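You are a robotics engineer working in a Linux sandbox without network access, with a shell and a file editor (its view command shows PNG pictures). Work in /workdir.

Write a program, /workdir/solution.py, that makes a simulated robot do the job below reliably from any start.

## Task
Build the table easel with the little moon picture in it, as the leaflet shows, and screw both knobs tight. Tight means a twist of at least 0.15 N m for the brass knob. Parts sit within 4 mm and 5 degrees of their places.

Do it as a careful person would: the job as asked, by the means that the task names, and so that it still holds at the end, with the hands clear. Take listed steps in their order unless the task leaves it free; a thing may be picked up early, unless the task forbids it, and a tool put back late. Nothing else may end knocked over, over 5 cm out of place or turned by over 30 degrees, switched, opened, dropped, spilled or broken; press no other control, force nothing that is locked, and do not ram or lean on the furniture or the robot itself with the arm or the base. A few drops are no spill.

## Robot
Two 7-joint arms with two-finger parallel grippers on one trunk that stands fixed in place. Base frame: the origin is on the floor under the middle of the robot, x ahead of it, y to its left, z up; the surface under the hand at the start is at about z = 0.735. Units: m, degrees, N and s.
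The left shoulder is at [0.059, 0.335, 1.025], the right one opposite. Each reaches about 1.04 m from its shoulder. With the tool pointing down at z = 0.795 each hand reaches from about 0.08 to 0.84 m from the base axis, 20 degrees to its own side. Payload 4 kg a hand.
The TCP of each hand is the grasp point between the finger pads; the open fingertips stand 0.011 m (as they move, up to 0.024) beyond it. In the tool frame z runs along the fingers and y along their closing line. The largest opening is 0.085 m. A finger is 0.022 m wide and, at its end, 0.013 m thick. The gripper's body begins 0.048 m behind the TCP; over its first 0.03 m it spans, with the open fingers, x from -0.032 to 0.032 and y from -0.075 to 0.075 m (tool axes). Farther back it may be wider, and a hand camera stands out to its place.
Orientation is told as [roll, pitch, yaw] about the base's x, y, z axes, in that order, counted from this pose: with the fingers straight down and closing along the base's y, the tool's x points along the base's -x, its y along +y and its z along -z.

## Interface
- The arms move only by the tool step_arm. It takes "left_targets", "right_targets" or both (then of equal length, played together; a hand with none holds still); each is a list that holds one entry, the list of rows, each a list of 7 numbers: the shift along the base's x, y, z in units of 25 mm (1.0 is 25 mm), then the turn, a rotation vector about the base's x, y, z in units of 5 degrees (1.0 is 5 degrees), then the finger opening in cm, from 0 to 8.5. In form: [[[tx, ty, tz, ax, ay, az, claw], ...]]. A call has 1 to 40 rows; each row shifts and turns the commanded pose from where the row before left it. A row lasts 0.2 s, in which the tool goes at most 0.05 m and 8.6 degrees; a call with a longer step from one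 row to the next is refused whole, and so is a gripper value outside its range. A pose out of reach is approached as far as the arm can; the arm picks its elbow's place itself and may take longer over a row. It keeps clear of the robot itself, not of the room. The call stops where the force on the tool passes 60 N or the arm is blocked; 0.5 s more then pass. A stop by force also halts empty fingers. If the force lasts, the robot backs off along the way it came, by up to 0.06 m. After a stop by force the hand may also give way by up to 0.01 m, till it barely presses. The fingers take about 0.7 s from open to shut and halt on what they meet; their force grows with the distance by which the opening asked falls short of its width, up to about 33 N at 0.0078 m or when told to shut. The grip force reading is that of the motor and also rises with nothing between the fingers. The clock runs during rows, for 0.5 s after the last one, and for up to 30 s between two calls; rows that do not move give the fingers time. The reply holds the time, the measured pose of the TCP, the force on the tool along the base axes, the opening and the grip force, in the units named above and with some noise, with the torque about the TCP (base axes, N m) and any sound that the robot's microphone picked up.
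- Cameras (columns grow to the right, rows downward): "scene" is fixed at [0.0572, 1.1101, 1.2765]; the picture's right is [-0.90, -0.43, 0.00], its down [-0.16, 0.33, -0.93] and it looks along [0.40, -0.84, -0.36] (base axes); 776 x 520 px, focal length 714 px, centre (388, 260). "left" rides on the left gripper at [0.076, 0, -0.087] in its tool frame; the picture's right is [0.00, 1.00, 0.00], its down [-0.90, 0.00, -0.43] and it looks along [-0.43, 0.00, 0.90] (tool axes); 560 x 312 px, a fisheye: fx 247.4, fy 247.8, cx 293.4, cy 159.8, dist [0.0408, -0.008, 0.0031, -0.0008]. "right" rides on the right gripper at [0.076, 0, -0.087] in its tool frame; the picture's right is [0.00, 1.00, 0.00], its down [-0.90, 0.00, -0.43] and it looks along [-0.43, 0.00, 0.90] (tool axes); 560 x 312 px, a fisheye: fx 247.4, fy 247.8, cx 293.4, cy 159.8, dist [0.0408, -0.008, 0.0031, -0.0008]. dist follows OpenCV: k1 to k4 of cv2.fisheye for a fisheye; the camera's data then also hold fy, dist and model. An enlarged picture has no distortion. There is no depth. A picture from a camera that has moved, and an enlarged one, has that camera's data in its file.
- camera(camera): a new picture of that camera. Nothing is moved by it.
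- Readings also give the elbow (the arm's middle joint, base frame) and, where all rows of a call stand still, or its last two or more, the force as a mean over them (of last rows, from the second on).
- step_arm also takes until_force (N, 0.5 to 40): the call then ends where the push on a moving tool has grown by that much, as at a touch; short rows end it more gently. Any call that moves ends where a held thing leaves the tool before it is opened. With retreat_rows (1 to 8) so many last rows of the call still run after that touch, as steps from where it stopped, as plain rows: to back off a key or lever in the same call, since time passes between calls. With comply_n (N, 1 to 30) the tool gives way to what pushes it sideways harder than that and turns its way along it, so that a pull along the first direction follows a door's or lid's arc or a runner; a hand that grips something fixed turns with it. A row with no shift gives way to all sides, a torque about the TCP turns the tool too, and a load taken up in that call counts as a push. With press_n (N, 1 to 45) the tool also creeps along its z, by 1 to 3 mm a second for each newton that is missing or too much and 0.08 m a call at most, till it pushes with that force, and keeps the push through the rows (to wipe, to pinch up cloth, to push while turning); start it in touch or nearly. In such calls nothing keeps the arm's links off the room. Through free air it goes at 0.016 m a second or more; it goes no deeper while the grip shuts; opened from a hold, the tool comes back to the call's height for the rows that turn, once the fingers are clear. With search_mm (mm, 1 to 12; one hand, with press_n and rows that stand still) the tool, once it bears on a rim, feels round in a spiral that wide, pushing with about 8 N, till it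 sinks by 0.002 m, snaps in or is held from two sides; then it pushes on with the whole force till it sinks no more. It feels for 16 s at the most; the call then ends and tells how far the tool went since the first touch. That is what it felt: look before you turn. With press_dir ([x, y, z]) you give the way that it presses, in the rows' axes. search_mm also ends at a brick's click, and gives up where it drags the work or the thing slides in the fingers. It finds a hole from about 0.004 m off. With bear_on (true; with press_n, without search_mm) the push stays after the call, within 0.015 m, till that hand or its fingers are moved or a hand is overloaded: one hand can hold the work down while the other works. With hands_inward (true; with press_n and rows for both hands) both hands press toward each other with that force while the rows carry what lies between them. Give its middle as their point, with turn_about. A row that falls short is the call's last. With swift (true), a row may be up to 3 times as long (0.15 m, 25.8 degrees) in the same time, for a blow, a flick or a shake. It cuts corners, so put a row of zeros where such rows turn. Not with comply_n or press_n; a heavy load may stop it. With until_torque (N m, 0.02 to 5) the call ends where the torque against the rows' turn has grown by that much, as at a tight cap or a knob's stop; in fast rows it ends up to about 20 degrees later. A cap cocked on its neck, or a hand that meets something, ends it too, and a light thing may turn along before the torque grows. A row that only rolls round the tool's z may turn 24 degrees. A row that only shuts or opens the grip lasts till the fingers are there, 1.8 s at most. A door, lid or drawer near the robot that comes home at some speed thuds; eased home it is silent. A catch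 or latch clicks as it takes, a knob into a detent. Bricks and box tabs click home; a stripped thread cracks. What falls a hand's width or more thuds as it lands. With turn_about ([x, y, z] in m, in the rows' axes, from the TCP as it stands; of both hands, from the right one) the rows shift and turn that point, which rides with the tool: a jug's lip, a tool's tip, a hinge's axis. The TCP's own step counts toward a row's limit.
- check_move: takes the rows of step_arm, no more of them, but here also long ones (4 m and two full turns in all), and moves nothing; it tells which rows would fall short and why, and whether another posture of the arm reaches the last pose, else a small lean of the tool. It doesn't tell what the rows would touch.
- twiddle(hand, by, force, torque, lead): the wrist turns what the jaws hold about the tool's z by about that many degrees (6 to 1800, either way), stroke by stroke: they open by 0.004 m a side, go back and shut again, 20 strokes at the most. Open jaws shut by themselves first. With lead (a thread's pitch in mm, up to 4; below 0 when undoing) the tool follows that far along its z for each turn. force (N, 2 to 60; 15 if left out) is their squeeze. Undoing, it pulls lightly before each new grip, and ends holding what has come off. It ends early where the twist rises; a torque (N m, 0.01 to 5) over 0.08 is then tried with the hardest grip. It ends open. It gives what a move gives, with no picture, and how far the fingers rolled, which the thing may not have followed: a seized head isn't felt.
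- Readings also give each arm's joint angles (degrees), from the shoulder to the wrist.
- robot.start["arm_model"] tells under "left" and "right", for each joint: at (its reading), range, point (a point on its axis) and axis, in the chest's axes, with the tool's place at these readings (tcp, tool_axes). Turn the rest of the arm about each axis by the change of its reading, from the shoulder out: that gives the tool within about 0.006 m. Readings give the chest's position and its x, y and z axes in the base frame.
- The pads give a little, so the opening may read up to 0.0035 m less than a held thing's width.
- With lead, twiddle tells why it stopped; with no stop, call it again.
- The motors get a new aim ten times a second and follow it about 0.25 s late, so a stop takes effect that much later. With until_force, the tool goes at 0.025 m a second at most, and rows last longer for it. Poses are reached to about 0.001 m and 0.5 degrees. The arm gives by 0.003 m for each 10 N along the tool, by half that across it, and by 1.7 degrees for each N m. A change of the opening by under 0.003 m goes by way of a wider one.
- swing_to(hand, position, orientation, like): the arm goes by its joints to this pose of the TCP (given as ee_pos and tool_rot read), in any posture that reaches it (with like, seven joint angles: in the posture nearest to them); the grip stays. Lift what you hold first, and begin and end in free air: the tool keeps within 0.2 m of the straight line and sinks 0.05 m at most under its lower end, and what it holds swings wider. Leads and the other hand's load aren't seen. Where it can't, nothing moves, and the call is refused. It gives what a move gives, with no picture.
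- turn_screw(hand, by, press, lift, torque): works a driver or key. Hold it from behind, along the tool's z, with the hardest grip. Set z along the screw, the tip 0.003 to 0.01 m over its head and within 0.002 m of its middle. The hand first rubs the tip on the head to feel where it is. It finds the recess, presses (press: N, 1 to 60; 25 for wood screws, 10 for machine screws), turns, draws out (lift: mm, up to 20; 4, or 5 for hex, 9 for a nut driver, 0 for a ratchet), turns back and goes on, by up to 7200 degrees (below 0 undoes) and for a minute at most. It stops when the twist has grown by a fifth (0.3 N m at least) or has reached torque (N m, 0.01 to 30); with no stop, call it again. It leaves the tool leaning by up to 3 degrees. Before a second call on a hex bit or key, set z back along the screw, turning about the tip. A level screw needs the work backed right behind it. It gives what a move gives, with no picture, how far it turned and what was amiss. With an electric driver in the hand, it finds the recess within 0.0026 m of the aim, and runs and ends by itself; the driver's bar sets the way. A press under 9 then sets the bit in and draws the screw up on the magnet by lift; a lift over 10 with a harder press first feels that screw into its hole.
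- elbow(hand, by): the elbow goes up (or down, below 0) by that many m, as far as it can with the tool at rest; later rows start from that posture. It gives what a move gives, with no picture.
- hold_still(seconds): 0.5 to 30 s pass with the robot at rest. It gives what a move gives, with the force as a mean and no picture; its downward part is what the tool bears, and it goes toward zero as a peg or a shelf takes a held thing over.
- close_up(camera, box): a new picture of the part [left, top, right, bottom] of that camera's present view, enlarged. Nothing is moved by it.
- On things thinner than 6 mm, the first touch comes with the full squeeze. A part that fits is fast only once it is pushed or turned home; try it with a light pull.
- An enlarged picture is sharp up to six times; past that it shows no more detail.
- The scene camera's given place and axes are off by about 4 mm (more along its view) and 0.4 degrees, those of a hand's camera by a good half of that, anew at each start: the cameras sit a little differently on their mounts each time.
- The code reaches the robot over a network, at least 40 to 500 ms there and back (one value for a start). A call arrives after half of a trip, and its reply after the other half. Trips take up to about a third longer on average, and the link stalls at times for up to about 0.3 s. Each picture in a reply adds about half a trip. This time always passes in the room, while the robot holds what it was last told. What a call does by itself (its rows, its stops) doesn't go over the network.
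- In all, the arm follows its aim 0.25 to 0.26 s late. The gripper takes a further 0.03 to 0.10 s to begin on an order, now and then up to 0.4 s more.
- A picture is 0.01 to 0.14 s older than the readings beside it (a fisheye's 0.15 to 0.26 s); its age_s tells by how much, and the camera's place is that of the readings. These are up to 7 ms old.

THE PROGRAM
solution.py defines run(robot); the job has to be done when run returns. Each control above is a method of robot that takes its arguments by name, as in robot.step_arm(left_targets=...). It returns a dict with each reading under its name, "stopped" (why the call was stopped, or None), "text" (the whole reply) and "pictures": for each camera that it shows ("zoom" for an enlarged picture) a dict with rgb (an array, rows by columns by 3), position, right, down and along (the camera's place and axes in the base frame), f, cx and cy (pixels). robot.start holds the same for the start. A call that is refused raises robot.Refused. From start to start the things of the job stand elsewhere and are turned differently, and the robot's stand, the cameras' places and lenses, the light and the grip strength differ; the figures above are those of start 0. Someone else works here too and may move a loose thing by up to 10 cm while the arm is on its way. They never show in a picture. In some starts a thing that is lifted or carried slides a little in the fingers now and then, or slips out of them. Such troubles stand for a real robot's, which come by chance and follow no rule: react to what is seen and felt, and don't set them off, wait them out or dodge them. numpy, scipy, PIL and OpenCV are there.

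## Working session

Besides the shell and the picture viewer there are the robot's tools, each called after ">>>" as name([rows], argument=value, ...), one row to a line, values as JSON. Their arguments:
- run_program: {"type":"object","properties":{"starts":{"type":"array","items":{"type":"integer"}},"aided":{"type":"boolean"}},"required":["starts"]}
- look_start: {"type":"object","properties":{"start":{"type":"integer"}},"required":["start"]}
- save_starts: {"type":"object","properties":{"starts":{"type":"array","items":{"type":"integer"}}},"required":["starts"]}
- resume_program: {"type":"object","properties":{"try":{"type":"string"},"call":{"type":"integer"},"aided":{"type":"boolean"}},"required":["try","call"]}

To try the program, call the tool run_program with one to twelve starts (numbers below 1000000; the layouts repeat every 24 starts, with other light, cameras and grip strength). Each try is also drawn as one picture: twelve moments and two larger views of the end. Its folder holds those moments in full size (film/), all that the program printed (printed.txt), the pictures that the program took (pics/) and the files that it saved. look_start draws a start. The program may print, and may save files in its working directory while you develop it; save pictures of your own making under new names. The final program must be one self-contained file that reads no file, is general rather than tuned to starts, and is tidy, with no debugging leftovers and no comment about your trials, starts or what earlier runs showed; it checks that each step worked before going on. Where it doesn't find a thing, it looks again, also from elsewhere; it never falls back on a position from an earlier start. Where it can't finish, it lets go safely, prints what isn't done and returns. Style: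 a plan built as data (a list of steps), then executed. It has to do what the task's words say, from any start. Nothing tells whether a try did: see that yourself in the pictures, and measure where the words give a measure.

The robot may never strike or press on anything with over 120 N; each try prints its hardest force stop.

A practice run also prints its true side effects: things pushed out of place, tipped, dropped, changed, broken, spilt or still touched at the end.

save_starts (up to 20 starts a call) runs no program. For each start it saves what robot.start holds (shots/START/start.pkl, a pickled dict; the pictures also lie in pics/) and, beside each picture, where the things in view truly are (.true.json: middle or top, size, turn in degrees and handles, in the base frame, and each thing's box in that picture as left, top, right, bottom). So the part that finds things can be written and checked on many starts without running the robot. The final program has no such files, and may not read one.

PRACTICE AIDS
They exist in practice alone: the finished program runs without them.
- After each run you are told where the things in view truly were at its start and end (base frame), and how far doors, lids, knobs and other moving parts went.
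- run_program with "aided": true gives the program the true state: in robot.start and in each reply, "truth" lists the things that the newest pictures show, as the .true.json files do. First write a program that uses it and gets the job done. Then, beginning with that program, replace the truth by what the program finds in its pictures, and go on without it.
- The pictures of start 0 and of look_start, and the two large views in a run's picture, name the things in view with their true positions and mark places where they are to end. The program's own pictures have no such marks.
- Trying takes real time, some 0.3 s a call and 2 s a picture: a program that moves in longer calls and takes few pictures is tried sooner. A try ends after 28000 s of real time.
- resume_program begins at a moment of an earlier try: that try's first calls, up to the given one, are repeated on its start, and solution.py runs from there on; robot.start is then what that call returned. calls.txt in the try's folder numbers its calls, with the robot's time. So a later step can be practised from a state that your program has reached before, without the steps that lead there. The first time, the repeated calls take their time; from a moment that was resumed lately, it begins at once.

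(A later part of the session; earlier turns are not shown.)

```bash
cd /workdir; cat > /tmp/ed.py <<'EOF'
import sys; sys.path.insert(0,'dev')
from sub import sub
f='src/70_mounting.py'
s=open(f).read()
a=s.index("    def push_home(self):"); b=s.index("    def start_thread(self):")
new='''    def push_home(self):
        """Slide the part down to its place, feeling round where it catches on a rim; True once it is there."""
        work, arm, entry = self.work, self.arm, self.fitting.entry
        axes, down = arm.aim[:3, :3], (-self.move.target[:3, 2]).tolist()
        stages = (entry + 0.003, 4, 0.005), (max(entry - 0.006, 0.002), 3, 0.001), (0.002, 8, 0.004), (0.002, 8, 0.004)
        for height, force, pace in stages:
            if self.height > height + 2 * MM and work.feel(arm, self.tool_over(height), force, pace) > MM:
                caught = self.height
                work.drive(arm, [arm.aim], rest=2, press_n=10, press_dir=down, search_mm=3)
                if self.height > max(caught - 0.012, 0.003):
                    return False
                work.drive(arm, glide(arm.aim, frame(arm.aim[:3, 3], axes), angle=1.5))
        if self.height < 5 * MM:
            work.drive(arm, [arm.aim], rest=7, press_n=10, press_dir=down)
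        return abs(self.height) < 5 * MM

'''
open(f,'w').write(s[:a]+new+s[b:])
sub(f,'''    def tool_over(self, height):
        """Where the tool, turned as it is, holds the part so high over its place."""
        return shift(*(self.tool_at(0, 0, height) @ self.part.local - self.part.pose)[:3, 3]) @ self.arm.pose
''','''    @property
    def height(self):
        """How high the part is over its place."""
        return (inverse(self.base.pose @ self.in_base) @ self.part.pose)[2, 3]

    def tool_over(self, height):
        """The tool's pose after a straight move along the way in, till the part is so high over its place."""
        up = self.move.target[:3, 2]
        return shift(*up * (height - self.height + (self.arm.pose - self.arm.aim)[:3, 3] @ up)) @ self.arm.aim
''')
sub(f,'''        work.settle(arm, self.tool_over(entry + 0.003))
        if work.feel(arm, self.tool_over(0), 3, pace=0.0007) > entry - 0.002:
            work.drive(arm, [arm.aim], rest=2, press_n=8, search_mm=3)
        if distance(arm.pose, self.tool_over(0)) > entry - MM:
''','''        above = apply(self.base.pose @ self.in_base, (entry + 0.003) * Z)
        work.settle(arm, shift(*above - self.part.pose[:3, 3]) @ arm.pose)
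        if work.feel(arm, self.tool_over(0), 3, pace=0.0007) > entry - 0.002:
            work.drive(arm, [arm.aim], rest=2, press_n=8, search_mm=3)
        if self.height > entry - MM:
''')
sub(f,"IN_HAND = (3, 1, 3, 0.6, 4, 0.6)","IN_HAND = (2, 0.8, 2, 0.5, 2, 0.5)")
EOF
python3 /tmp/ed.py; ./build.sh; cd dev; ./kall.sh kin.py 0 1 2 3 4 5 6 7 8 9 10 11 12 13 14 15 16 17 18 19
```

```text
0 FAIL there is no way to move the picture <mount/next_move> mas:L11/88 mas:L0/0*(-5,-43,45) mas:L25/75 led:L0/10 sw1 el3 t225 cpu16
1 FAIL the fingers did not close on the picture <mount/pick/pick_up> mas:L25/65 mas:L11/78 led:R0/10 hol:R29/29*(-40,-43,0) pic:L0/10 sw0 el4 t243 cpu22
2 FAIL there is no way to move the picture <mount/next_move> bas:L10/10*(-2,-37,59) mas:L0/90 mas:L0/0*(-38,30,0) mas:L0/100 led:R0/10 sw0 el4 t242 cpu14
3 FAIL the fingers did not close on the picture <mount/pick/pick_up> mas:R11/78 mas:L25/75 led:R0/10 pic:L0/10 sw2 el2 t207 cpu12
4 FAIL the fingers did not close on the picture <mount/pick/pick_up> mas:R0/80 mas:L11/78 led:R0/10 hol:R50/50*(-51,32,0) pic:L0/10 sw1 el6 t231 cpu11
5 FAIL the fingers did not close on the picture <mount/pick/pick_up> bas:L10/10*(23,0,175) mas:L11/78 mas:L0/0*(-34,-4,0) mas:L11/78 led:L0/10 hol:L38/38*(-91,7,0) pic:L0/10 sw4 el9 t324 cpu22
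7 FAIL the fingers did not close on the picture <mount/pick/pick_up> bas:L10/10*(31,-5,178) mas:L25/65 mas:L11/88 led:R0/10 pic:L14/18 sw1 el3 t233 cpu16
8 FAIL the fingers did not close on the picture <mount/pick/pick_up> bas:R10/10*(15,2,162) mas:L25/75 mas:L0/0*(12,-66,45) mas:L25/75 led:R0/10 pic:L0/10 sw4 el1 t262 cpu23
9 FAIL there is no way to move the picture <mount/next_move> bas:L10/10*(-20,12,19) mas:L0/90 mas:L0/0*(-24,10,0) mas:L0/100 led:R0/10 sw2 el5 t261 cpu42
10 FAIL the fingers did not close on the picture <mount/pick/pick_up> bas:L10/10*(4,1,169) mas:L10/110 mas:L11/88 led:R0/10 pic:L0/10 sw2 el3 t235 cpu19
11 FAIL the fingers did not close on the picture <mount/pick/pick_up> mas:L25/65 mas:L25/65 led:R0/10 pic:L14/18 sw1 el4 t205 cpu17
12 FAIL the fingers did not close on the picture <mount/pick/pick_up> bas:L10/10*(-2,-12,176) mas:L25/65 mas:L0/0*(-26,2,0) mas:L0/100 led:R0/10 pic:L0/10 sw1 el4 t259 cpu23
14 FAIL there is no way to move the picture <mount/next_move> mas:L0/90 mas:L0/90 led:R0/10 sw2 el5 t197 cpu14
15 FAIL the fingers did not close on the picture <mount/pick/pick_up> bas:L10/10*(0,-8,180) mas:L25/65 mas:L0/100 led:R0/0*(8,-27,0) led:R0/10 pic:L0/10 sw0 el3 t259 cpu22
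13 FAIL there is no way to move the picture <mount/next_move> bas:R10/10*(14,-1,177) mas:L11/88 mas:L11/88 led:R0/10 sw2 el3 t227 cpu72
16 FAIL the fingers did not close on the picture <mount/pick/pick_up> bas:L10/10*(8,-14,96) mas:L25/65 mas:L0/100 led:R0/10 hol:R50/50*(-41,17,0) pic:L0/10 sw1 el5 t259 cpu21
17 FAIL the fingers did not close on the picture <mount/pick/pick_up> mas:L11/78 mas:L11/78 led:R0/10 hol:R50/50*(-38,1,0) pic:L0/10 sw4 el8 t246 cpu19
18 FAIL the fingers did not close on the picture <mount/pick/pick_up> mas:L25/75 mas:L10/99 led:R0/10 pic:L15/18 sw1 el2 t201 cpu18
19 FAIL the fingers did not close on the picture <mount/pick/pick_up> bas:R10/10*(16,8,169) mas:L11/78 mas:L11/88 led:R0/10 pic:L14/18 sw1 el4 t234 cpu17
```

```bash
cd /workdir/dev; sed -i 's/s.want if r\[6\]==0 else 0/s.want if r[6]<=0.71 else 0/' kin.py; cat lay.py; cat > plan_view.py <<'EOF'
from kin import *
def draw(work,title,extra=()):
    S=700; im=np.full((460,900,3),255,np.uint8)
    P=lambda p:np.c_[450-(p[:,1]-0.1)*S,440-(p[:,0]-work.edge+.08)*S].astype(np.int32)
    def bx(b,c,fill=False):
        for k in b.corners():
            h=cv2.convexHull(P(k))
            cv2.fillPoly(im,[h],c) if fill else cv2.polylines(im,[h],True,c,1)
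    bx(work.room,(150,150,150))
    col={'base':(0,120,200),'mast':(0,160,0),'ledge':(0,0,160),'top bar':(200,100,0),'knob':(0,200,220),'picture':(200,0,200),'picture holder':(0,0,0)}
    for p in work.parts: bx(p.boxes(),col[p.shape.name])
    for b,c in extra: bx(b,c)
    for a in work.arms:
        th=np.linspace(-1.2,1.2,50); r=np.sqrt(ARM_REACH**2-(0.855+.06+.31-a.shoulder[2])**2); cv2.polylines(im,[P(np.c_[a.shoulder[0]+r*np.cos(th),a.shoulder[1]+r*np.sin(th)])],False,(255,180,180),1)
    cv2.putText(im,title+' edge %.2f'%work.edge,(5,450),0,.6,(0,0,0),1); return im
if __name__=='__main__':
    ims=[]
    for s in map(int,sys.argv[1:]):
        r=Fake(pickle.load(open(f'/workdir/shots/{s}/start.pkl','rb'))); work=Workplace(r); work.note=[]; setup(work,layout(s)); ims.append(draw(work,str(s)))
    ims+=[ims[0]*0+255]*(len(ims)%2)
    cv2.imwrite('/tmp/m.png',np.vstack([np.hstack(ims[i:i+2]) for i in range(0,len(ims),2)]))
EOF
python3 plan_view.py 0 2 9 13 14 1
```

```text
from kin import *
for s in range(20):
    T=layout(s); leaf=[t for t in T if t['name']=='leaflet'][0]; e=0.3065+round((leaf['centre'][0]-.32-.3065)/.05)*.05
    o='%2d e%.3f leaf y%.2f '%(s,e,leaf['centre'][1])
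    for n in NM:
        for t in T:
            if t['name']==n: o+='%s(%d,%d%s) '%(n.split()[-1][:2],(t['centre'][0]-e)*1e3,t['centre'][1]*1e3,'' if 'knob' in n else ',%d'%t['yaw'])
    cl=[t for t in T if t['name'] not in NM and 'foot_top_z' in t and t['name'] not in('leaflet','picture holder')]
    print(o,'clut y>%.2f'%min([t['centre'][1] for t in cl if t['centre'][1]>0]+[9]))
```

View /tmp/m.png

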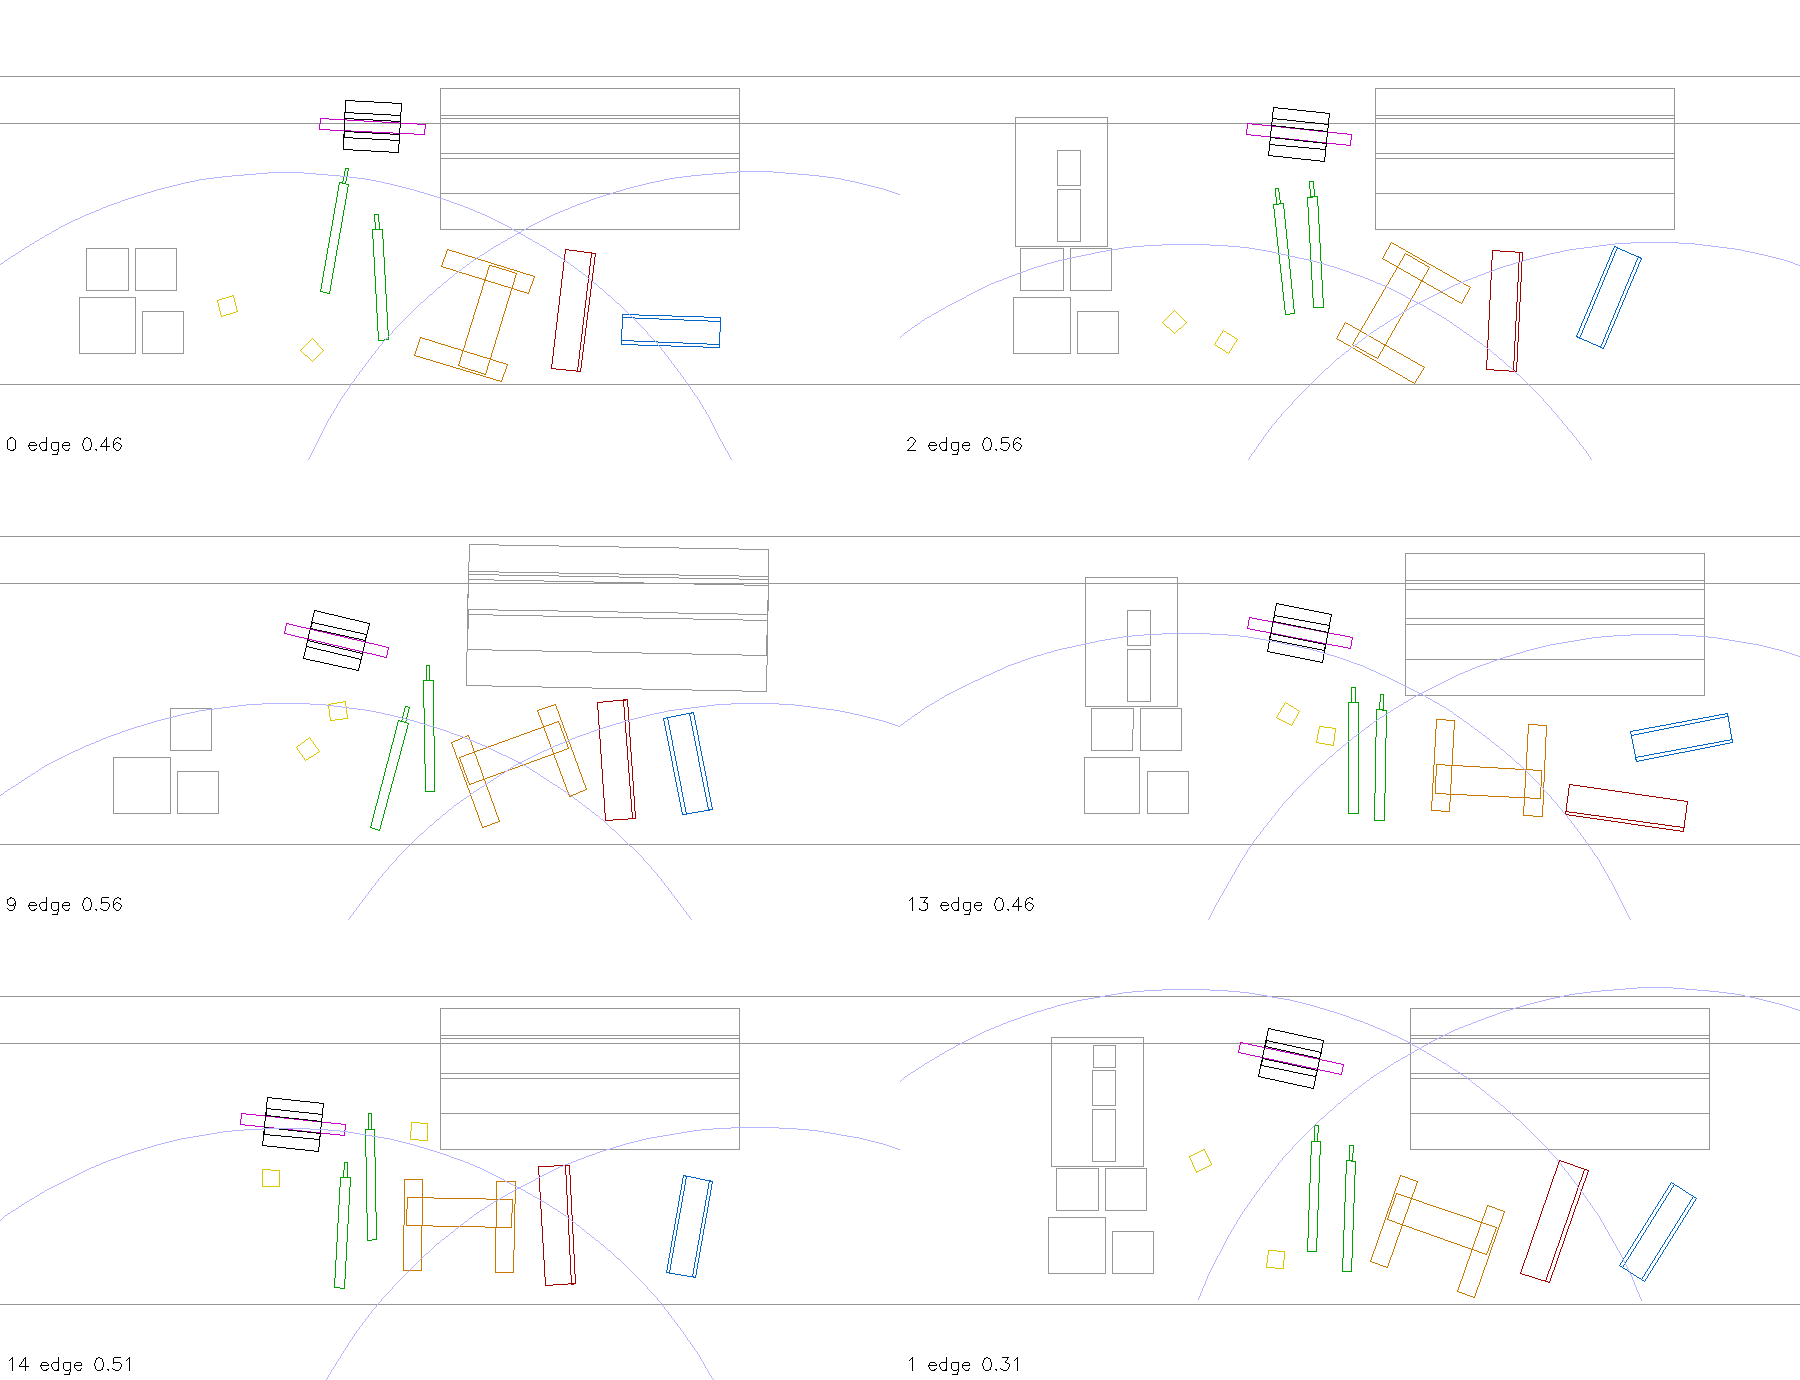

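```bash
cd /workdir/dev; cat > whyh.py <<'EOF'
from kin import *
import why, plan_view
s=int(sys.argv[1]); w=sim(s)
pickle.dump(0,open('/tmp/x','wb'))
h=w.one(HOLDER); pic=w.one(PICTURE); b=w.one(BASE)
print('base',b.pose[:2,3].round(3),round(heading(b.pose[:3,0])),'holder',h.pose[:2,3].round(3))
H=holds(w,h,SHIFTING_GRIPS[HOLDER],LIFT*Z)
print('holds',[(round(c,2),a.name,[g is x for x in SHIFTING_GRIPS[HOLDER]].index(True)) for c,a,g,r in H])
for a in w.arms:
    print(a.name,[(k,round(min(map(a.slack,picking(h.pose,g,LIFT*Z))),3),a.bends(h.pose@g.pose).round().tolist(),why.blocker(w,a,h,g,picking(h.pose,g,LIFT*Z))) for k,g in enumerate(SHIFTING_GRIPS[HOLDER])])
sites=list(itertools.islice(free_sites(w,h,[0,15,-15]),100)); o=h.pose; n=0;m=0
for st in sites:
    h.pose=st; handy=w.arm_at(pic.middle[1]).slack(frame(pic.middle+0.08*Z)@DOWN)>.015; ok=handy and choose_mounting(w,PICTURES,pic); h.pose=o
    n+=handy; m+=bool(ok)
print('sites',len(sites),'handy',n,'suit',m)
cv2.imwrite('/tmp/w%d.png'%s,plan_view.draw(w,str(s)))
EOF
sed -i 's/^from rl import \*/from rl import */' why.py; ./kall.sh whyh.py 0 2 9 13 14 | cut -c1-420; python3 -c "
import cv2,numpy as np
I=[cv2.imread('/tmp/w%d.png'%s) for s in (0,2,9,13,14,14)]
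cv2.imwrite('/tmp/m.png',np.vstack([np.hstack(I[i:i+2]) for i in (0,2,4)]))"
```

```text
2 FAIL there is no way to move the picture <mount/next_move> bas:L10/10*(-2,-37,59) mas:L0/90 mas:L0/0*(-38,30,0) mas:L0/100 led:R0/10 sw0 el4 t242 cpu19
0 FAIL there is no way to move the picture <mount/next_move> mas:L11/88 mas:L0/0*(-5,-43,45) mas:L25/75 led:L0/10 sw1 el3 t225 cpu21
base [0.663 0.   ] 90 holder [0.913 0.173]
holds []
left [(0, np.float64(0.12), [69.0, 174.0, 9.0, 148.0], ''), (1, np.float64(0.144), [76.0, 174.0, 27.0, 171.0], ''), (2, np.float64(0.039), [42.0, 3.0, 36.0, 171.0], ''), (3, np.float64(-0.002), [16.0, 2.0, 60.0, 174.0], ''), (4, np.float64(0.075), [56.0, 4.0, 18.0, 163.0], '')]
right [(0, np.float64(-0.07), [0.0, 39.0, 56.0, 65.0], ''), (1, np.float64(-0.055), [0.0, 52.0, 52.0, 76.0], ''), (2, np.float64(-0.126), [0.0, 21.0, 69.0, 132.0], ''), (3, np.float64(-0.156), [0.0, 15.0, 75.0, 136.0], ''), (4, np.float64(-0.101), [0.0, 27.0, 63.0, 126.0], '')]
sites 100 handy 56 suit 56
base [0.549 0.05 ] -17 holder [0.824 0.211]
holds []
left [(0, np.float64(0.214), [93.0, 172.0, 24.0, 169.0], ''), (1, np.float64(0.237), [98.0, 171.0, 42.0, 175.0], ''), (2, np.float64(0.134), [73.0, 4.0, 18.0, 160.0], ''), (3, np.float64(0.094), [62.0, 3.0, 34.0, 169.0], ''), (4, np.float64(0.17), [83.0, 28.0, 5.0, 93.0], '')]
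right [(0, np.float64(-0.024), [0.0, 40.0, 58.0, 67.0], ''), (1, np.float64(-0.01), [0.0, 54.0, 54.0, 79.0], ''), (2, np.float64(-0.077), [0.0, 22.0, 70.0, 129.0], ''), (3, np.float64(-0.105), [0.0, 15.0, 76.0, 133.0], ''), (4, np.float64(-0.052), [0.0, 28.0, 64.0, 124.0], '')]
sites 100 handy 86 suit 86
9 FAIL there is no way to move the picture <mount/next_move> bas:L10/10*(-20,12,19) mas:L0/90 mas:L0/0*(-24,10,0) mas:L0/100 led:R0/10 sw2 el5 t261 cpu40
base [0.663 0.02 ] 90 holder [0.847 0.262]
holds [(np.float64(1.11), 'left', 2)]
left [(0, np.float64(0.195), [89.0, 170.0, 21.0, 164.0], ''), (1, np.float64(0.218), [94.0, 169.0, 40.0, 173.0], 'knob+knob'), (2, np.float64(0.116), [68.0, 5.0, 21.0, 158.0], ''), (3, np.float64(0.076), [56.0, 4.0, 37.0, 167.0], ''), (4, np.float64(0.152), [78.0, 12.0, 8.0, 114.0], 'knob')]
right [(0, np.float64(-0.118), [0.0, 46.0, 67.0, 77.0], ''), (1, np.float64(-0.11), [0.0, 58.0, 66.0, 85.0], 'knob+knob'), (2, np.float64(-0.156), [0.0, 26.0, 75.0, 117.0], 'arm'), (3, np.float64(-0.177), [0.0, 18.0, 79.0, 121.0], ''), (4, np.float64(-0.138), [0.0, 33.0, 71.0, 112.0], 'arm+knob')]
sites 100 handy 26 suit 26
14 FAIL there is no way to move the picture <mount/next_move> mas:L0/90 mas:L0/90 led:R0/10 sw2 el5 t197 cpu11
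13 FAIL there is no way to move the picture <mount/next_move> bas:R10/10*(14,-1,177) mas:L11/88 mas:L11/88 led:R0/10 sw2 el3 t227 cpu63
base [0.634 0.087] 89 holder [0.763 0.324]
holds []
left [(0, np.float64(0.285), [108.0, 174.0, 35.0, 176.0], ''), (1, np.float64(0.306), [112.0, 172.0, 54.0, 179.0], 'knob'), (2, np.float64(0.205), [91.0, 4.0, 7.0, 145.0], ''), (3, np.float64(0.165), [81.0, 2.0, 22.0, 168.0], ''), (4, np.float64(0.242), [99.0, 175.0, 11.0, 18.0], '')]
right [(0, np.float64(-0.09), [0.0, 46.0, 67.0, 76.0], ''), (1, np.float64(-0.081), [0.0, 58.0, 65.0, 85.0], 'knob'), (2, np.float64(-0.128), [0.0, 25.0, 75.0, 118.0], 'arm'), (3, np.float64(-0.15), [0.0, 18.0, 79.0, 122.0], 'arm'), (4, np.float64(-0.11), [0.0, 33.0, 71.0, 113.0], 'arm')]
sites 100 handy 74 suit 74
base [ 0.563 -0.1  ] 90 holder [0.758 0.172]
holds [(np.float64(0.96), 'right', 0)]
left [(0, np.float64(0.272), [105.0, 177.0, 32.0, 178.0], ''), (1, np.float64(0.294), [110.0, 177.0, 52.0, 179.0], 'knob'), (2, np.float64(0.192), [88.0, 1.0, 8.0, 167.0], ''), (3, np.float64(0.151), [78.0, 1.0, 24.0, 175.0], ''), (4, np.float64(0.229), [96.0, 178.0, 8.0, 11.0], '')]
right [(0, np.float64(0.015), [29.0, 51.0, 55.0, 92.0], ''), (1, np.float64(0.023), [34.0, 68.0, 56.0, 107.0], 'knob'), (2, np.float64(-0.024), [0.0, 25.0, 74.0, 119.0], ''), (3, np.float64(-0.047), [0.0, 18.0, 79.0, 124.0], ''), (4, np.float64(-0.005), [11.0, 33.0, 65.0, 110.0], '')]
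sites 100 handy 77 suit 77
```

View /tmp/m.png

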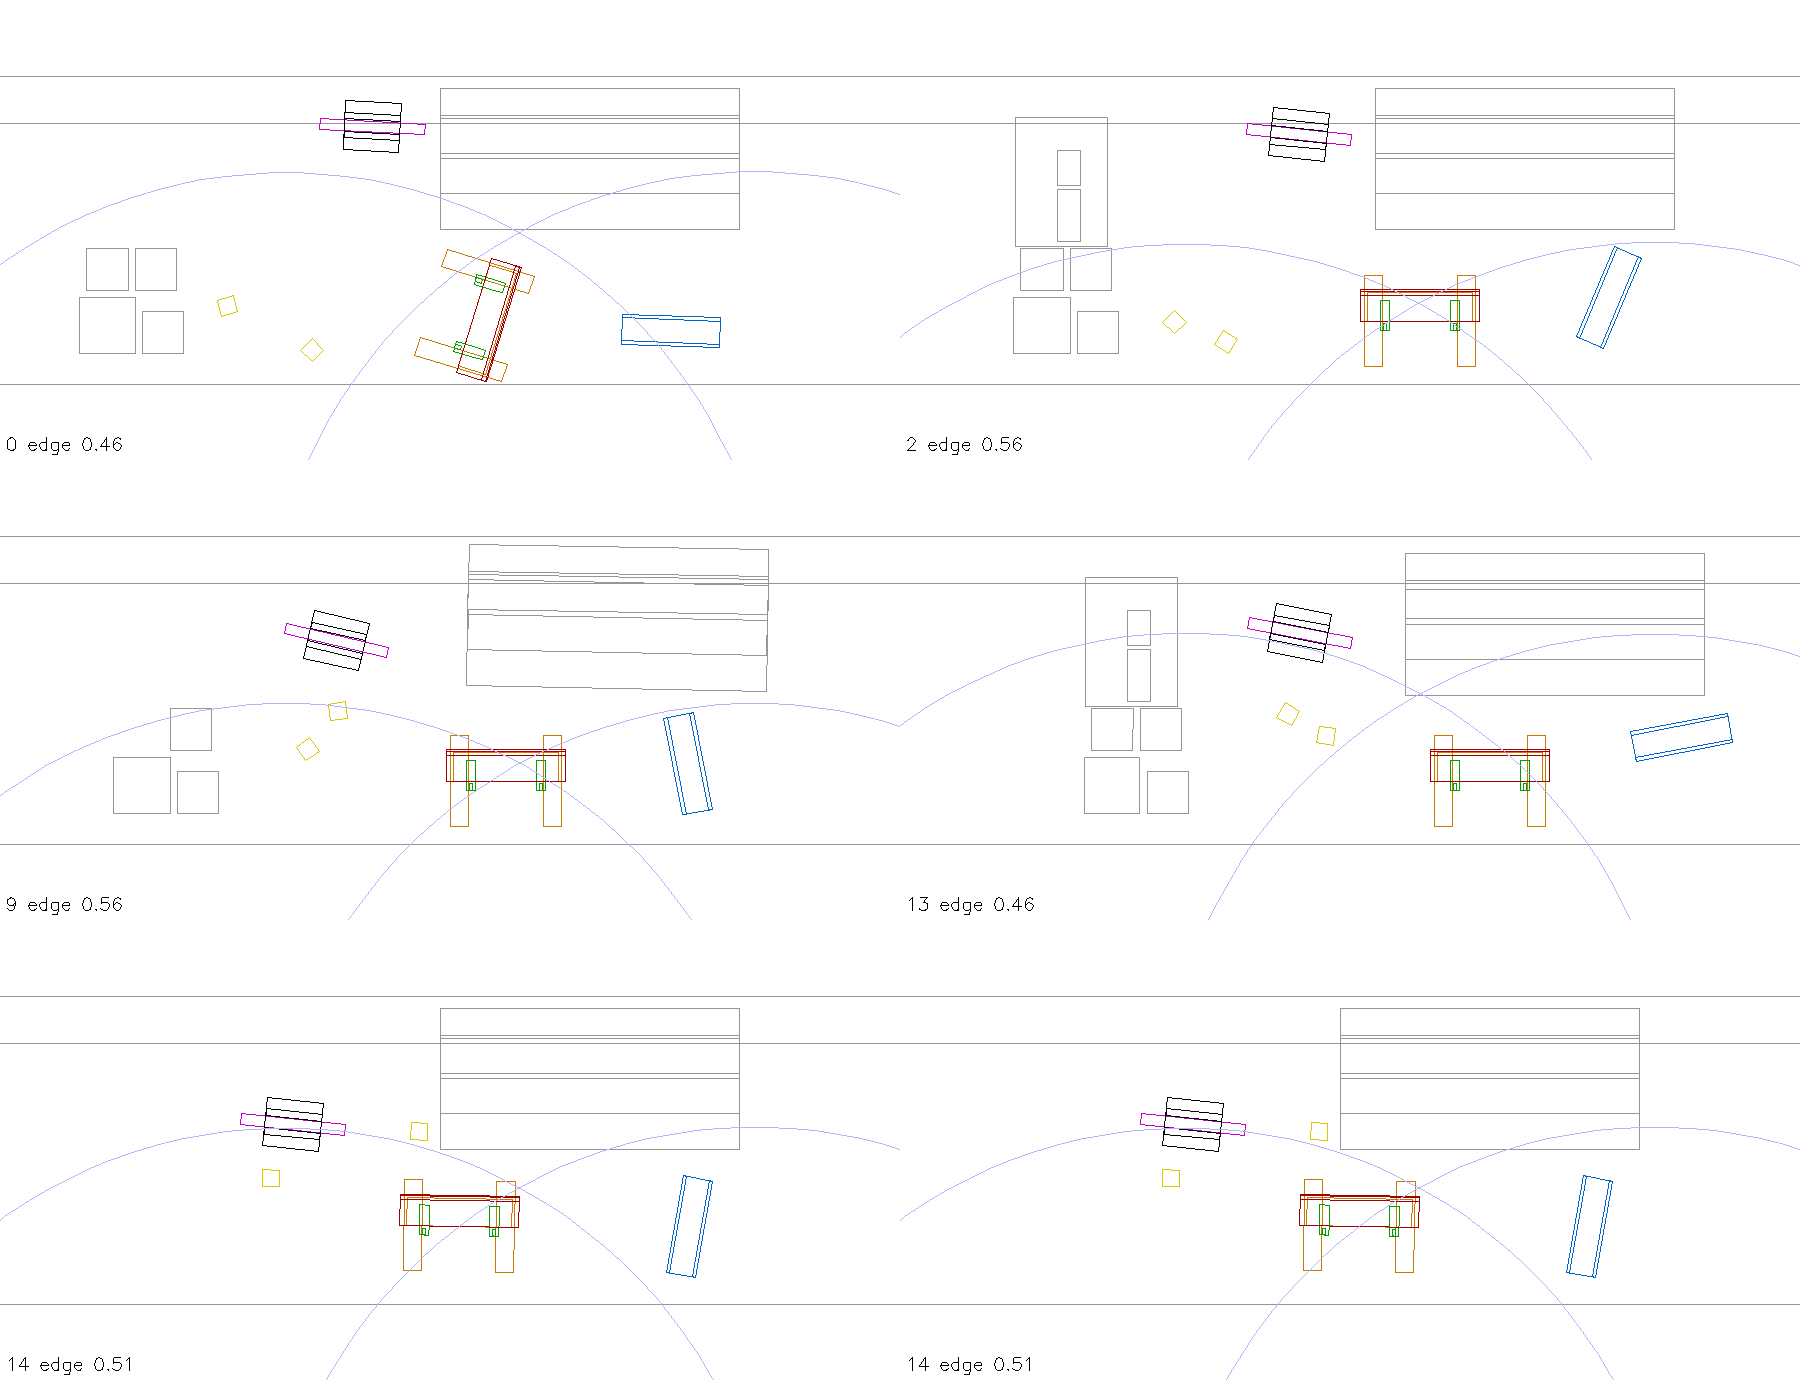

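```bash
cd /workdir; cat > /tmp/ed.py <<'EOF'
import sys; sys.path.insert(0,'dev')
from sub import sub
f='src/30_arms.py'
sub(f,'''    def droop(self, joints):
        """How far the elbow is turned from its highest place about the line from shoulder to wrist."""
        points = self.forward(joints)[2]
        along, elbow = unit(points[5] - self.shoulder), points[3] - self.shoulder
        level = unit(cross(along, Z))
        return abs(heading((elbow @ cross(level, along), elbow @ level)))
''','''    def droop(self, joints):
        """How far the elbow is turned from its highest place about the line from shoulder to wrist."""
        points = self.forward(joints)[2]
        along, elbow = unit(points[5] - self.shoulder), points[3] - self.shoulder
        level = unit(cross(along, Z))
        return heading((elbow @ cross(level, along), elbow @ level))

    def has_sunk(self, joints):
        """Whether the elbow is to be raised; it is not while the arm works in a stance with a low elbow."""
        return not self.stance and abs(self.droop(joints)) > MOST_DROOP
''')
sub(f,"key=lambda way: self.droop(joints + way)))\n            if self.droop(joints) < LEAST_DROOP + 3:","key=lambda way: abs(self.droop(joints + way))))\n            if abs(self.droop(joints)) < LEAST_DROOP:")
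sub(f,"MOST_DROOP, LEAST_DROOP = 28, 12","MOST_DROOP, LEAST_DROOP = 28, 15")
sub(f,"            if self.droop(joints) > MOST_DROOP:","            if self.has_sunk(joints):")
sub(f,"within reach, with the elbow at its highest.","within reach, in the arm's present stance.")
sub(f,'''        length, level = np.linalg.norm(reach), unit(cross(Z, reach))
''','''        length = np.linalg.norm(reach)
        level = rodrigues(np.radians(self.stance) * reach / length) @ unit(cross(Z, reach))
''')
sub(f,"self.claw, self.mount, self.park, self.posture = OPEN, np.zeros(6), None, None","self.claw, self.mount, self.park, self.posture, self.stance = OPEN, np.zeros(6), None, None, 0.0")
f='src/40_workplace.py'
sub(f,'''            droops = map(arm.droop, itertools.accumulate(path, arm.step, initial=arm.joints))
            count = next((k for k, droop in enumerate(droops) if k and droop > MOST_DROOP), None)
''','''            track = itertools.accumulate(path, arm.step, initial=arm.joints)
            count = next((k for k, joints in enumerate(track) if k and arm.has_sunk(joints)), None)
''')
sub(f,'''        self.set_claw(arm, OPEN)
        if arm.posture is None:
''','''        self.set_claw(arm, OPEN)
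        arm.stance = 0.0
        if arm.posture is None:
''')
sub(f,'''                       like=arm.posture.tolist())
''','''                       like=arm.posture.tolist())

    def lower_elbow(self, arm):
        """Take the other stance, in which the wrist can reach poses that it cannot with the elbow high."""
        self.order(arm, 'elbow', arm.aim, hand=arm.name, by=-0.1)
        arm.stance = arm.droop(arm.joints)
''')
sub('src/70_mounting.py',"    if arm.droop(arm.joints) > MOST_DROOP:","    if arm.has_sunk(arm.joints):")
sub('src/80_plan.py','''    move = choose() or choose_clearing(work, subject, choose)
    if not move:
''','''    move = choose() or choose_clearing(work, subject, choose)
    if not move:
        for arm in work.arms:
            work.lower_elbow(arm)
        move = choose() or choose_clearing(work, subject, choose)
    if not move:
''')
sub('dev/kin.py','''        a=s.arms[hand]; a.joints=a.lifted(a.joints); s.clock+=2; s.elbows+=1; return s.reply()''','''        a=s.arms[hand]
        if by<0:
            z=a.forward(a.joints)[2][3,2]+by; goal=a.forward(a.joints)[0]; sg=-a.side*int(os.environ.get('SIDE',1))
            while a.forward(a.joints)[2][3,2]>z:
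                _,axes,points=a.forward(a.joints); sp=3*np.linalg.svd(np.hstack([cross(axes,goal[:3,3]-points),axes]).T)[2][-1]
                a.joints=a.step(a.joints,goal,max(sp,-sp,key=lambda w:sg*a.droop(a.joints+w)))
            if hand=='left': s.work.note.append('LOW%d'%a.droop(a.joints))
        else: a.joints=a.lifted(a.joints)
        s.clock+=2; s.elbows+=1; return s.reply()''')
sub('dev/kin.py',"work=Workplace(r); work.note=[]; t0","work=r.work=Workplace(r); work.note=[]; t0")
sub('dev/kin.py',"import traceback","import traceback,os")
EOF
python3 /tmp/ed.py; grep -n droop src/*; ./build.sh; cd dev; python3 -c "
from kin import *
r=Fake(pickle.load(open('/workdir/shots/0/start.pkl','rb'))); w=Workplace(r); w.note=[]; setup(w,layout(0))
for a in w.arms: print(a.limits.T, a.joints.round(), a.droop(a.joints))
"; ./kall.sh kin.py 0 2 9 13 14 16; SIDE=-1 ./kall.sh kin.py 0 2 9 13 14 16
```

```text
src/30_arms.py:133:    def droop(self, joints):
src/30_arms.py:142:        return not self.stance and abs(self.droop(joints)) > MOST_DROOP
src/30_arms.py:150:            joints = self.step(joints, goal, min(spare, -spare, key=lambda way: abs(self.droop(joints + way))))
src/30_arms.py:151:            if abs(self.droop(joints)) < LEAST_DROOP:
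src/40_workplace.py:212:        arm.stance = arm.droop(arm.joints)
[[-173. -124. -173.    4. -173. -115. -173.]
 [ 173.  124.  173.  143.  173.  115.  173.]] [  5.   4.  14. 102. -15.  56.  14.] 1.4691803438579172
[[-173. -124. -173.    4. -173. -115. -173.]
 [ 173.  124.  173.  143.  173.  115.  173.]] [ -5.   5.   3. 102. -14.  56.  13.] -0.20805351745261208
2 ok bas:L10/10*(-2,-37,59) mas:L0/90 mas:L0/0*(-38,30,0) mas:L0/100 led:R0/10 LOW-64 hol:L29/29*(-186,27,0) pic:L0/10 bar:R0/10 kno:L0/10 kno:L0/10 LOW-62 hol:L29/29*(186,-27,0) sw5 el10 t645 cpu45
0 ok mas:L11/88 mas:L0/0*(-5,-43,45) mas:L25/75 led:L0/10 LOW-60 hol:L30/30*(-97,9,0) pic:L0/10 bar:R14/18 kno:L0/10 kno:L0/10 LOW-60 hol:L30/30*(97,-9,0) sw6 el9 t619 cpu47
9 ok bas:L10/10*(-20,12,19) mas:L0/90 mas:L0/0*(-24,10,0) mas:L0/100 led:R0/10 LOW-62 hol:L29/29*(-160,-61,0) pic:L0/10 bar:R0/10 kno:L0/10 kno:L0/10 LOW-62 hol:L29/29*(160,61,0) sw6 el10 t651 cpu63
13 ok bas:R10/10*(14,-1,177) mas:L11/88 mas:L11/88 led:R0/10 LOW-60 hol:L29/29*(-31,28,0) pic:L0/10 bar:R0/10 kno:L0/10 kno:L0/10 LOW-61 hol:L29/29*(31,-28,0) sw9 el9 t624 cpu88
14 ok mas:L0/90 mas:L0/90 led:R0/10 LOW-60 hol:L29/29*(-26,-43,0) pic:L0/10 bar:R0/10 kno:L0/10 kno:L50/50*(-36,16,0) kno:L0/10 LOW-60 hol:L29/29*(26,43,0) sw6 el10 t615 cpu33
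16 ok bas:L10/10*(8,-14,96) mas:L25/65 mas:L0/100 led:R0/10 hol:R50/50*(-41,17,0) pic:L0/10 bar:R0/10 kno:L0/10 kno:L0/10 LOW-61 hol:L29/29*(41,-17,0) sw5 el8 t600 cpu32
0 ok mas:L11/88 mas:L0/0*(-5,-43,45) mas:L25/75 led:L0/10 LOW63 hol:L30/30*(-97,9,0) pic:L0/10 bar:R14/18 kno:L0/10 kno:L0/10 LOW63 hol:L30/30*(97,-9,0) sw6 el9 t616 cpu36
2 ok bas:L10/10*(-2,-37,59) mas:L0/90 mas:L0/0*(-38,30,0) mas:L0/100 led:R0/10 LOW65 hol:L29/29*(-186,27,0) pic:L0/10 bar:R0/10 kno:L0/10 kno:L0/10 LOW62 hol:L29/29*(186,-27,0) sw5 el10 t648 cpu39
9 ok bas:L10/10*(-20,12,19) mas:L0/90 mas:L0/0*(-24,10,0) mas:L0/100 led:R0/10 LOW62 hol:L29/29*(-160,-61,0) pic:L0/10 bar:R0/10 kno:L0/10 kno:L0/10 LOW64 hol:L29/29*(160,61,0) sw6 el10 t652 cpu50
13 ok bas:R10/10*(14,-1,177) mas:L11/88 mas:L11/88 led:R0/10 LOW63 hol:L29/29*(-31,28,0) pic:L0/10 bar:R0/10 kno:L0/10 kno:L0/10 LOW62 hol:L29/29*(31,-28,0) sw9 el9 t621 cpu70
14 ok mas:L0/90 mas:L0/90 led:R0/10 LOW62 hol:L29/29*(-26,-43,0) pic:L0/10 bar:R0/10 kno:L0/10 kno:L50/50*(-36,16,0) kno:L0/10 LOW62 hol:L21/21*(26,43,0) sw6 el10 t616 cpu40
16 ok bas:L10/10*(8,-14,96) mas:L25/65 mas:L0/100 led:R0/10 hol:R50/50*(-41,17,0) pic:L0/10 bar:R0/10 kno:L0/10 kno:L0/10 LOW63 hol:L29/29*(41,-17,0) sw5 el8 t600 cpu39
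```

```bash
cd /workdir; for r in runs/025_*; do echo $r $(tail -1 $r/trace.txt) ; ls -l --time-style=full-iso $r/trace.txt $r/cp0.pkl | awk '{print $7}'; done; grep -E '^==|TROUBLE' runs/025_start27/trace.txt | cut -c1-150; ls runs/025_start27 | head -30; du -sh runs; df -h /workdir | tail -1
```

```text
runs/025_start27 END t 1271.9 calls 621 cpu 220.982863703
13:36:48.485354854
14:20:57.593446154
runs/025_start28 END t 642.2 calls 316 cpu 71.941109618
13:36:48.489354854
13:58:57.694387856
runs/025_start31 END t 802.2 calls 398 cpu 83.492698773
13:36:48.489354854
14:02:52.749408765
runs/025_start35 END t 261.7 calls 144 cpu 48.189875196
13:36:48.681354861
13:46:06.408402824
== 0 find the table call 0 cpu1
== 1 find the parts call 12 cpu15
== 3 put in the first mast call 48 cpu34
== 4 put in the second mast call 85 cpu40
== 5 slide the ledge down the masts call 125 cpu44
== 6 stand the picture on the ledge call 164 cpu49
!! TROUBLE the picture is not plain to see in the fingers mount/carry_out/line_up/measure_grip
== 6 stand the picture on the ledge call 195 cpu55
!! TROUBLE the picture is not plain to see in the fingers mount/carry_out/line_up/measure_grip
== 6 stand the picture on the ledge call 227 cpu61
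!! TROUBLE the picture is not plain to see in the fingers mount/carry_out/line_up/measure_grip
== 6 stand the picture on the ledge call 251 cpu65
!! TROUBLE the picture is not plain to see in the fingers mount/carry_out/line_up/measure_grip
== 6 stand the picture on the ledge call 284 cpu70
!! TROUBLE the picture is not plain to see in the fingers mount/carry_out/line_up/measure_grip
== 6 stand the picture on the ledge call 308 cpu74
!! TROUBLE the picture is not plain to see in the fingers mount/carry_out/line_up/measure_grip
== 6 stand the picture on the ledge call 331 cpu79
== 7 put the top bar on the studs call 374 cpu85
== 8 put the first knob on its stud call 409 cpu90
== 9 screw the first knob tight call 451 cpu96
!! TROUBLE the knob does not come tight screw_tight/run_down
== 9 screw the first knob tight call 621 cpu99
!! TROUBLE the right arm has no clear way screw_tight/review/park/go
== 9 screw the first knob tight call 621 cpu115
!! TROUBLE the right arm has no clear way screw_tight/review/park/go
== 9 screw the first knob tight call 621 cpu130
!! TROUBLE the right arm has no clear way screw_tight/review/park/go
== 9 screw the first knob tight call 621 cpu145
!! TROUBLE the right arm has no clear way screw_tight/review/park/go
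== 9 screw the first knob tight call 621 cpu162
!! TROUBLE the right arm has no clear way screw_tight/review/park/go
== 9 screw the first knob tight call 621 cpu178
!! TROUBLE the right arm has no clear way screw_tight/review/park/go
== 9 screw the first knob tight call 621 cpu192
!! TROUBLE the right arm has no clear way screw_tight/review/park/go
calls.txt
cp0.pkl
cp12.pkl
cp125.pkl
cp164.pkl
cp195.pkl
cp227.pkl
cp251.pkl
cp284.pkl
cp308.pkl
cp331.pkl
cp374.pkl
cp409.pkl
cp451.pkl
cp48.pkl
cp621.pkl
cp85.pkl
film
film.png
fits.pkl
pics
printed.txt
solution.py
trace.txt
truth.pkl
views.pkl
1.2G	runs
/dev/vda        252G  2.6G   79G   4% /
```

```bash
cd /workdir; cat > /tmp/ed.py <<'EOF'
import sys; sys.path.insert(0,'dev')
from sub import sub
f='src/70_mounting.py'
s=open(f).read()
a=s.index("    def line_up(self):"); b=s.index("    def push_home(self):")
new='''    def watch_across(self, view):
        return self.watch(lambda sight: -1.5 * abs(sight @ view.pose[:3, 2]))

    def line_up(self):
        """Bring the part just over its place, measuring the easel and how the part sits in the fingers."""
        work, arm, part = self.work, self.arm, self.part
        watched = self.watch(lambda sight: 0.5 * abs(sight @ arm.pose[:3, 1]))
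        self.measure([work.picture(arm, [part]), watched], ON_TABLE)
        work.settle(arm, self.tool_at(*self.fitting.way[0]))
        work.settle(arm, self.tool_at(*self.fitting.way[1]))
        views = [work.picture(arm, [part]), self.watch()]
        self.measure(views + [self.watch_across(views[-1])], NUDGED)
        work.settle(arm, self.tool_at(*self.fitting.way[1]))

    def measure(self, views, spread):
        """Fit the easel and the held part; where one is not plain to see, look from elsewhere."""
        for again in (True, True, False):
            self.base.lost = not see_easel(self.work, views, spread)
            if not self.base.lost and self.measure_grip(views):
                return
            if again:
                views = [views[0], *views[2:], self.watch_across(views[-1])]
        raise Trouble(f'the {(self.base if self.base.lost else self.part).shape.name} is not plain to see')

    def measure_grip(self, views):
        if self.part.shape is KNOB:
            self.work.refit(self.part, views, (2, 0.4, 0.5, 0.02, 0.02, 0.02), self.arm.pose, windows=FINE)
            return True
        return self.work.refit(self.part, views, IN_HAND, self.arm.pose, SLIPS, COARSE[2:])

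'''
open(f,'w').write(s[:a]+new+s[b:])
sub(f,'''    base = work.one(BASE)
    if not work.refit(base, views, spread, windows=COARSE if spread is ON_TABLE else COARSE[2:]):
        base.lost = True
        raise Trouble('the easel is no longer where it was')
''','''    return work.refit(work.one(BASE), views, spread, windows=COARSE if spread is ON_TABLE else COARSE[2:])
''')
f='src/80_plan.py'
sub(f,'''    see_easel(work, views, ON_TABLE)
    work.go(arm, knob.pose @ grip.pose @ STAND_OFF)
    views.append(work.picture(arm, [base]))
    see_easel(work, views, NUDGED)
''','''    if not see_easel(work, views, ON_TABLE):
        base.lost = True
        raise Trouble('the easel is no longer where it was')
    work.go(arm, knob.pose @ grip.pose @ STAND_OFF)
    see_easel(work, views + [work.picture(arm, [base])], NUDGED)
''')
sub(f,'''def clear_hands(work):
    """Put down whatever is held and park both hands."""
    for arm in work.arms:
        if work.held(arm):
            put_back(work, arm)
        if arm.park is not None:
            work.park(arm)
''','''def lower_and_let_go(work, arm):
    """Lower the held part till it rests on something, and open the fingers."""
    work.feel(arm, shift(z=TABLE_Z - arm.pose[2, 3]) @ arm.pose, 3)
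    release(work, arm, work.held(arm).origin[2])


def clear_hands(work):
    """Put down whatever is held and park both hands."""
    for arm in work.arms:
        for way_down in (put_back, lower_and_let_go):
            if work.held(arm):
                attempt(way_down, work, arm)
        if arm.park is not None:
            attempt(work.park, arm)
''')
sub(f,'''def attempt(work, action, *arguments):
    try:
        action(work, *arguments)
    except Trouble as trouble:
        print(f'  {trouble}')


''','')
sub(f,'''# ---------------------------------------------------------------- the steps

''','''# ---------------------------------------------------------------- the steps

def attempt(action, *arguments):
    try:
        action(*arguments)
    except Trouble as trouble:
        print(f'  {trouble}')


''')
sub(f,'''        attempt(work, step.action, *step.arguments)
    attempt(work, clear_hands)
''','''        attempt(step.action, work, *step.arguments)
    clear_hands(work)
''')
sub(f,'''def base_is_set(work):
    return any(work.mounted(base) or work.one(PICTURE) and workable(work, 0.008) for base in work.all(BASE))
''','''def parts_are_found(work):
    return len(work.parts) > len(KIT)


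def base_is_set(work):
    return parts_are_found(work) and (work.mounted(work.one(BASE)) or workable(work, 0.008))
''')
sub(f,"lambda work: len(work.parts) > len(KIT)),","parts_are_found),")
sub('src/40_workplace.py',"by=-0.1)","by=-0.07)")
EOF
python3 /tmp/ed.py; ./build.sh; cd dev; ./kall.sh kin.py 0 1 2 3 4 5 6 7 8 9 10 11 12 13 14 15 16 17 18 19
```

```text
0 ok mas:L11/88 mas:L0/0*(-5,-43,45) mas:L25/75 led:L0/10 LOW-50 hol:L30/30*(-97,9,0) pic:L0/10 bar:R14/18 kno:L0/10 kno:L0/10 LOW-50 hol:L30/30*(97,-9,0) sw6 el9 t619 cpu31
1 ok mas:L25/65 mas:L11/78 led:R0/10 hol:R29/29*(-40,-43,0) pic:L0/10 bar:R14/18 kno:L0/10 kno:L20/20*(6,-25,0) kno:R0/10 hol:R29/29*(40,43,0) sw4 el6 t591 cpu59
2 ok bas:L10/10*(-2,-37,59) mas:L0/90 mas:L0/0*(-38,30,0) mas:L0/100 led:R0/10 LOW-52 hol:L29/29*(-186,27,0) pic:L0/10 bar:R0/10 kno:L0/10 kno:L0/10 LOW-50 hol:L29/29*(186,-27,0) sw5 el10 t645 cpu42
3 ok mas:R11/78 mas:L25/75 led:R0/10 pic:L0/10 bar:R0/10 kno:L0/10 kno:L0/10 sw2 el4 t498 cpu32
4 ok mas:R0/80 mas:L11/78 led:R0/10 hol:R50/50*(-51,32,0) pic:L0/10 bar:R0/10 kno:L0/10 kno:L0/10 hol:R50/50*(51,-32,0) sw2 el8 t552 cpu30
5 ok bas:L10/10*(23,0,175) mas:L11/78 mas:L0/0*(-34,-4,0) mas:L11/78 led:L0/10 hol:L38/38*(-91,7,0) pic:L0/10 bar:R0/10 kno:L0/10 kno:L0/10 hol:L22/22*(91,-7,0) sw5 el11 t673 cpu50
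7 ok bas:L10/10*(31,-5,178) mas:L25/65 mas:L11/88 led:R0/10 pic:L14/18 bar:R0/10 kno:L0/10 kno:L0/10 sw3 el4 t528 cpu31
8 ok bas:R10/10*(15,2,162) mas:L25/75 mas:L0/0*(12,-66,45) mas:L25/75 led:R0/10 pic:L0/10 bar:R0/10 kno:L0/10 kno:L0/10 sw6 el2 t549 cpu39
9 ok bas:L10/10*(-20,12,19) mas:L0/90 mas:L0/0*(-24,10,0) mas:L0/100 led:R0/10 LOW-50 hol:L29/29*(-160,-61,0) pic:L0/10 bar:R0/10 kno:L0/10 kno:L0/10 LOW-51 hol:L29/29*(160,61,0) sw6 el10 t651 cpu67
10 ok bas:L10/10*(4,1,169) mas:L10/110 mas:L11/88 led:R0/10 pic:L0/10 bar:R0/10 kno:L0/10 kno:L0/10 sw3 el5 t533 cpu35
11 ok mas:L25/65 mas:L25/65 led:R0/10 pic:L14/18 bar:R0/10 kno:L0/10 kno:L0/10 sw2 el7 t496 cpu31
12 ok bas:L10/10*(-2,-12,176) mas:L25/65 mas:L0/0*(-26,2,0) mas:L0/100 led:R0/10 pic:L0/10 bar:R0/10 kno:L19/19*(12,-110,0) kno:R0/10 kno:L19/19*(-29,19,0) kno:L0/10 sw2 el6 t605 cpu40
14 ok mas:L0/90 mas:L0/90 led:R0/10 LOW-50 hol:L29/29*(-26,-43,0) pic:L0/10 bar:R0/10 kno:L0/10 kno:L50/50*(-36,16,0) kno:L0/10 LOW-50 hol:L29/29*(26,43,0) sw6 el10 t615 cpu35
13 ok bas:R10/10*(14,-1,177) mas:L11/88 mas:L11/88 led:R0/10 LOW-50 hol:L29/29*(-31,28,0) pic:L0/10 bar:R0/10 kno:L0/10 kno:L0/10 LOW-51 hol:L29/29*(31,-28,0) sw9 el9 t624 cpu75
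15 ok bas:L10/10*(0,-8,180) mas:L25/65 mas:L0/100 led:R0/0*(8,-27,0) led:R0/10 pic:L0/10 bar:R0/10 kno:L0/10 LOW-49 kno:L35/35*(-143,54,0) kno:L0/10 sw4 el6 t598 cpu40
16 ok bas:L10/10*(8,-14,96) mas:L25/65 mas:L0/100 led:R0/10 hol:R50/50*(-41,17,0) pic:L0/10 bar:R0/10 kno:L0/10 kno:L0/10 LOW-50 hol:L29/29*(41,-17,0) sw5 el8 t600 cpu36
17 ok mas:L11/78 mas:L11/78 led:R0/10 hol:R50/50*(-38,1,0) pic:L0/10 bar:R0/0*(4,5,45) bar:R0/10 kno:L0/10 kno:L0/10 hol:R50/50*(38,-1,0) sw11 el14 t638 cpu38
18 ok mas:L25/75 mas:L10/99 led:R0/10 pic:L15/18 bar:R15/18 kno:L0/10 kno:L0/10 sw1 el4 t512 cpu29
19 ok bas:R10/10*(16,8,169) mas:L11/78 mas:L11/88 led:R0/10 pic:L14/18 bar:R0/10 kno:L0/10 kno:L0/10 sw2 el5 t531 cpu32
```

```bash
cd /workdir/dev; export OMP_NUM_THREADS=1; (timeout 500 python3 -m cProfile -o /tmp/p6.prof kin.py 6 | cut -c1-330; python3 -c "
import pstats; pstats.Stats('/tmp/p6.prof').sort_stats('cumtime').print_stats(22)" | cut -c1-150 | tail -28); python3 plan_view.py 6 5
```

```text
Traceback (most recent call last):
  File "<string>", line 2, in <module>
    import pstats; pstats.Stats('/tmp/p6.prof').sort_stats('cumtime').print_stats(22)
                   ~~~~~~~~~~~~^^^^^^^^^^^^^^^^
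FileNotFoundError: [Errno 2] No such file or directory: '/tmp/p6.prof'
```

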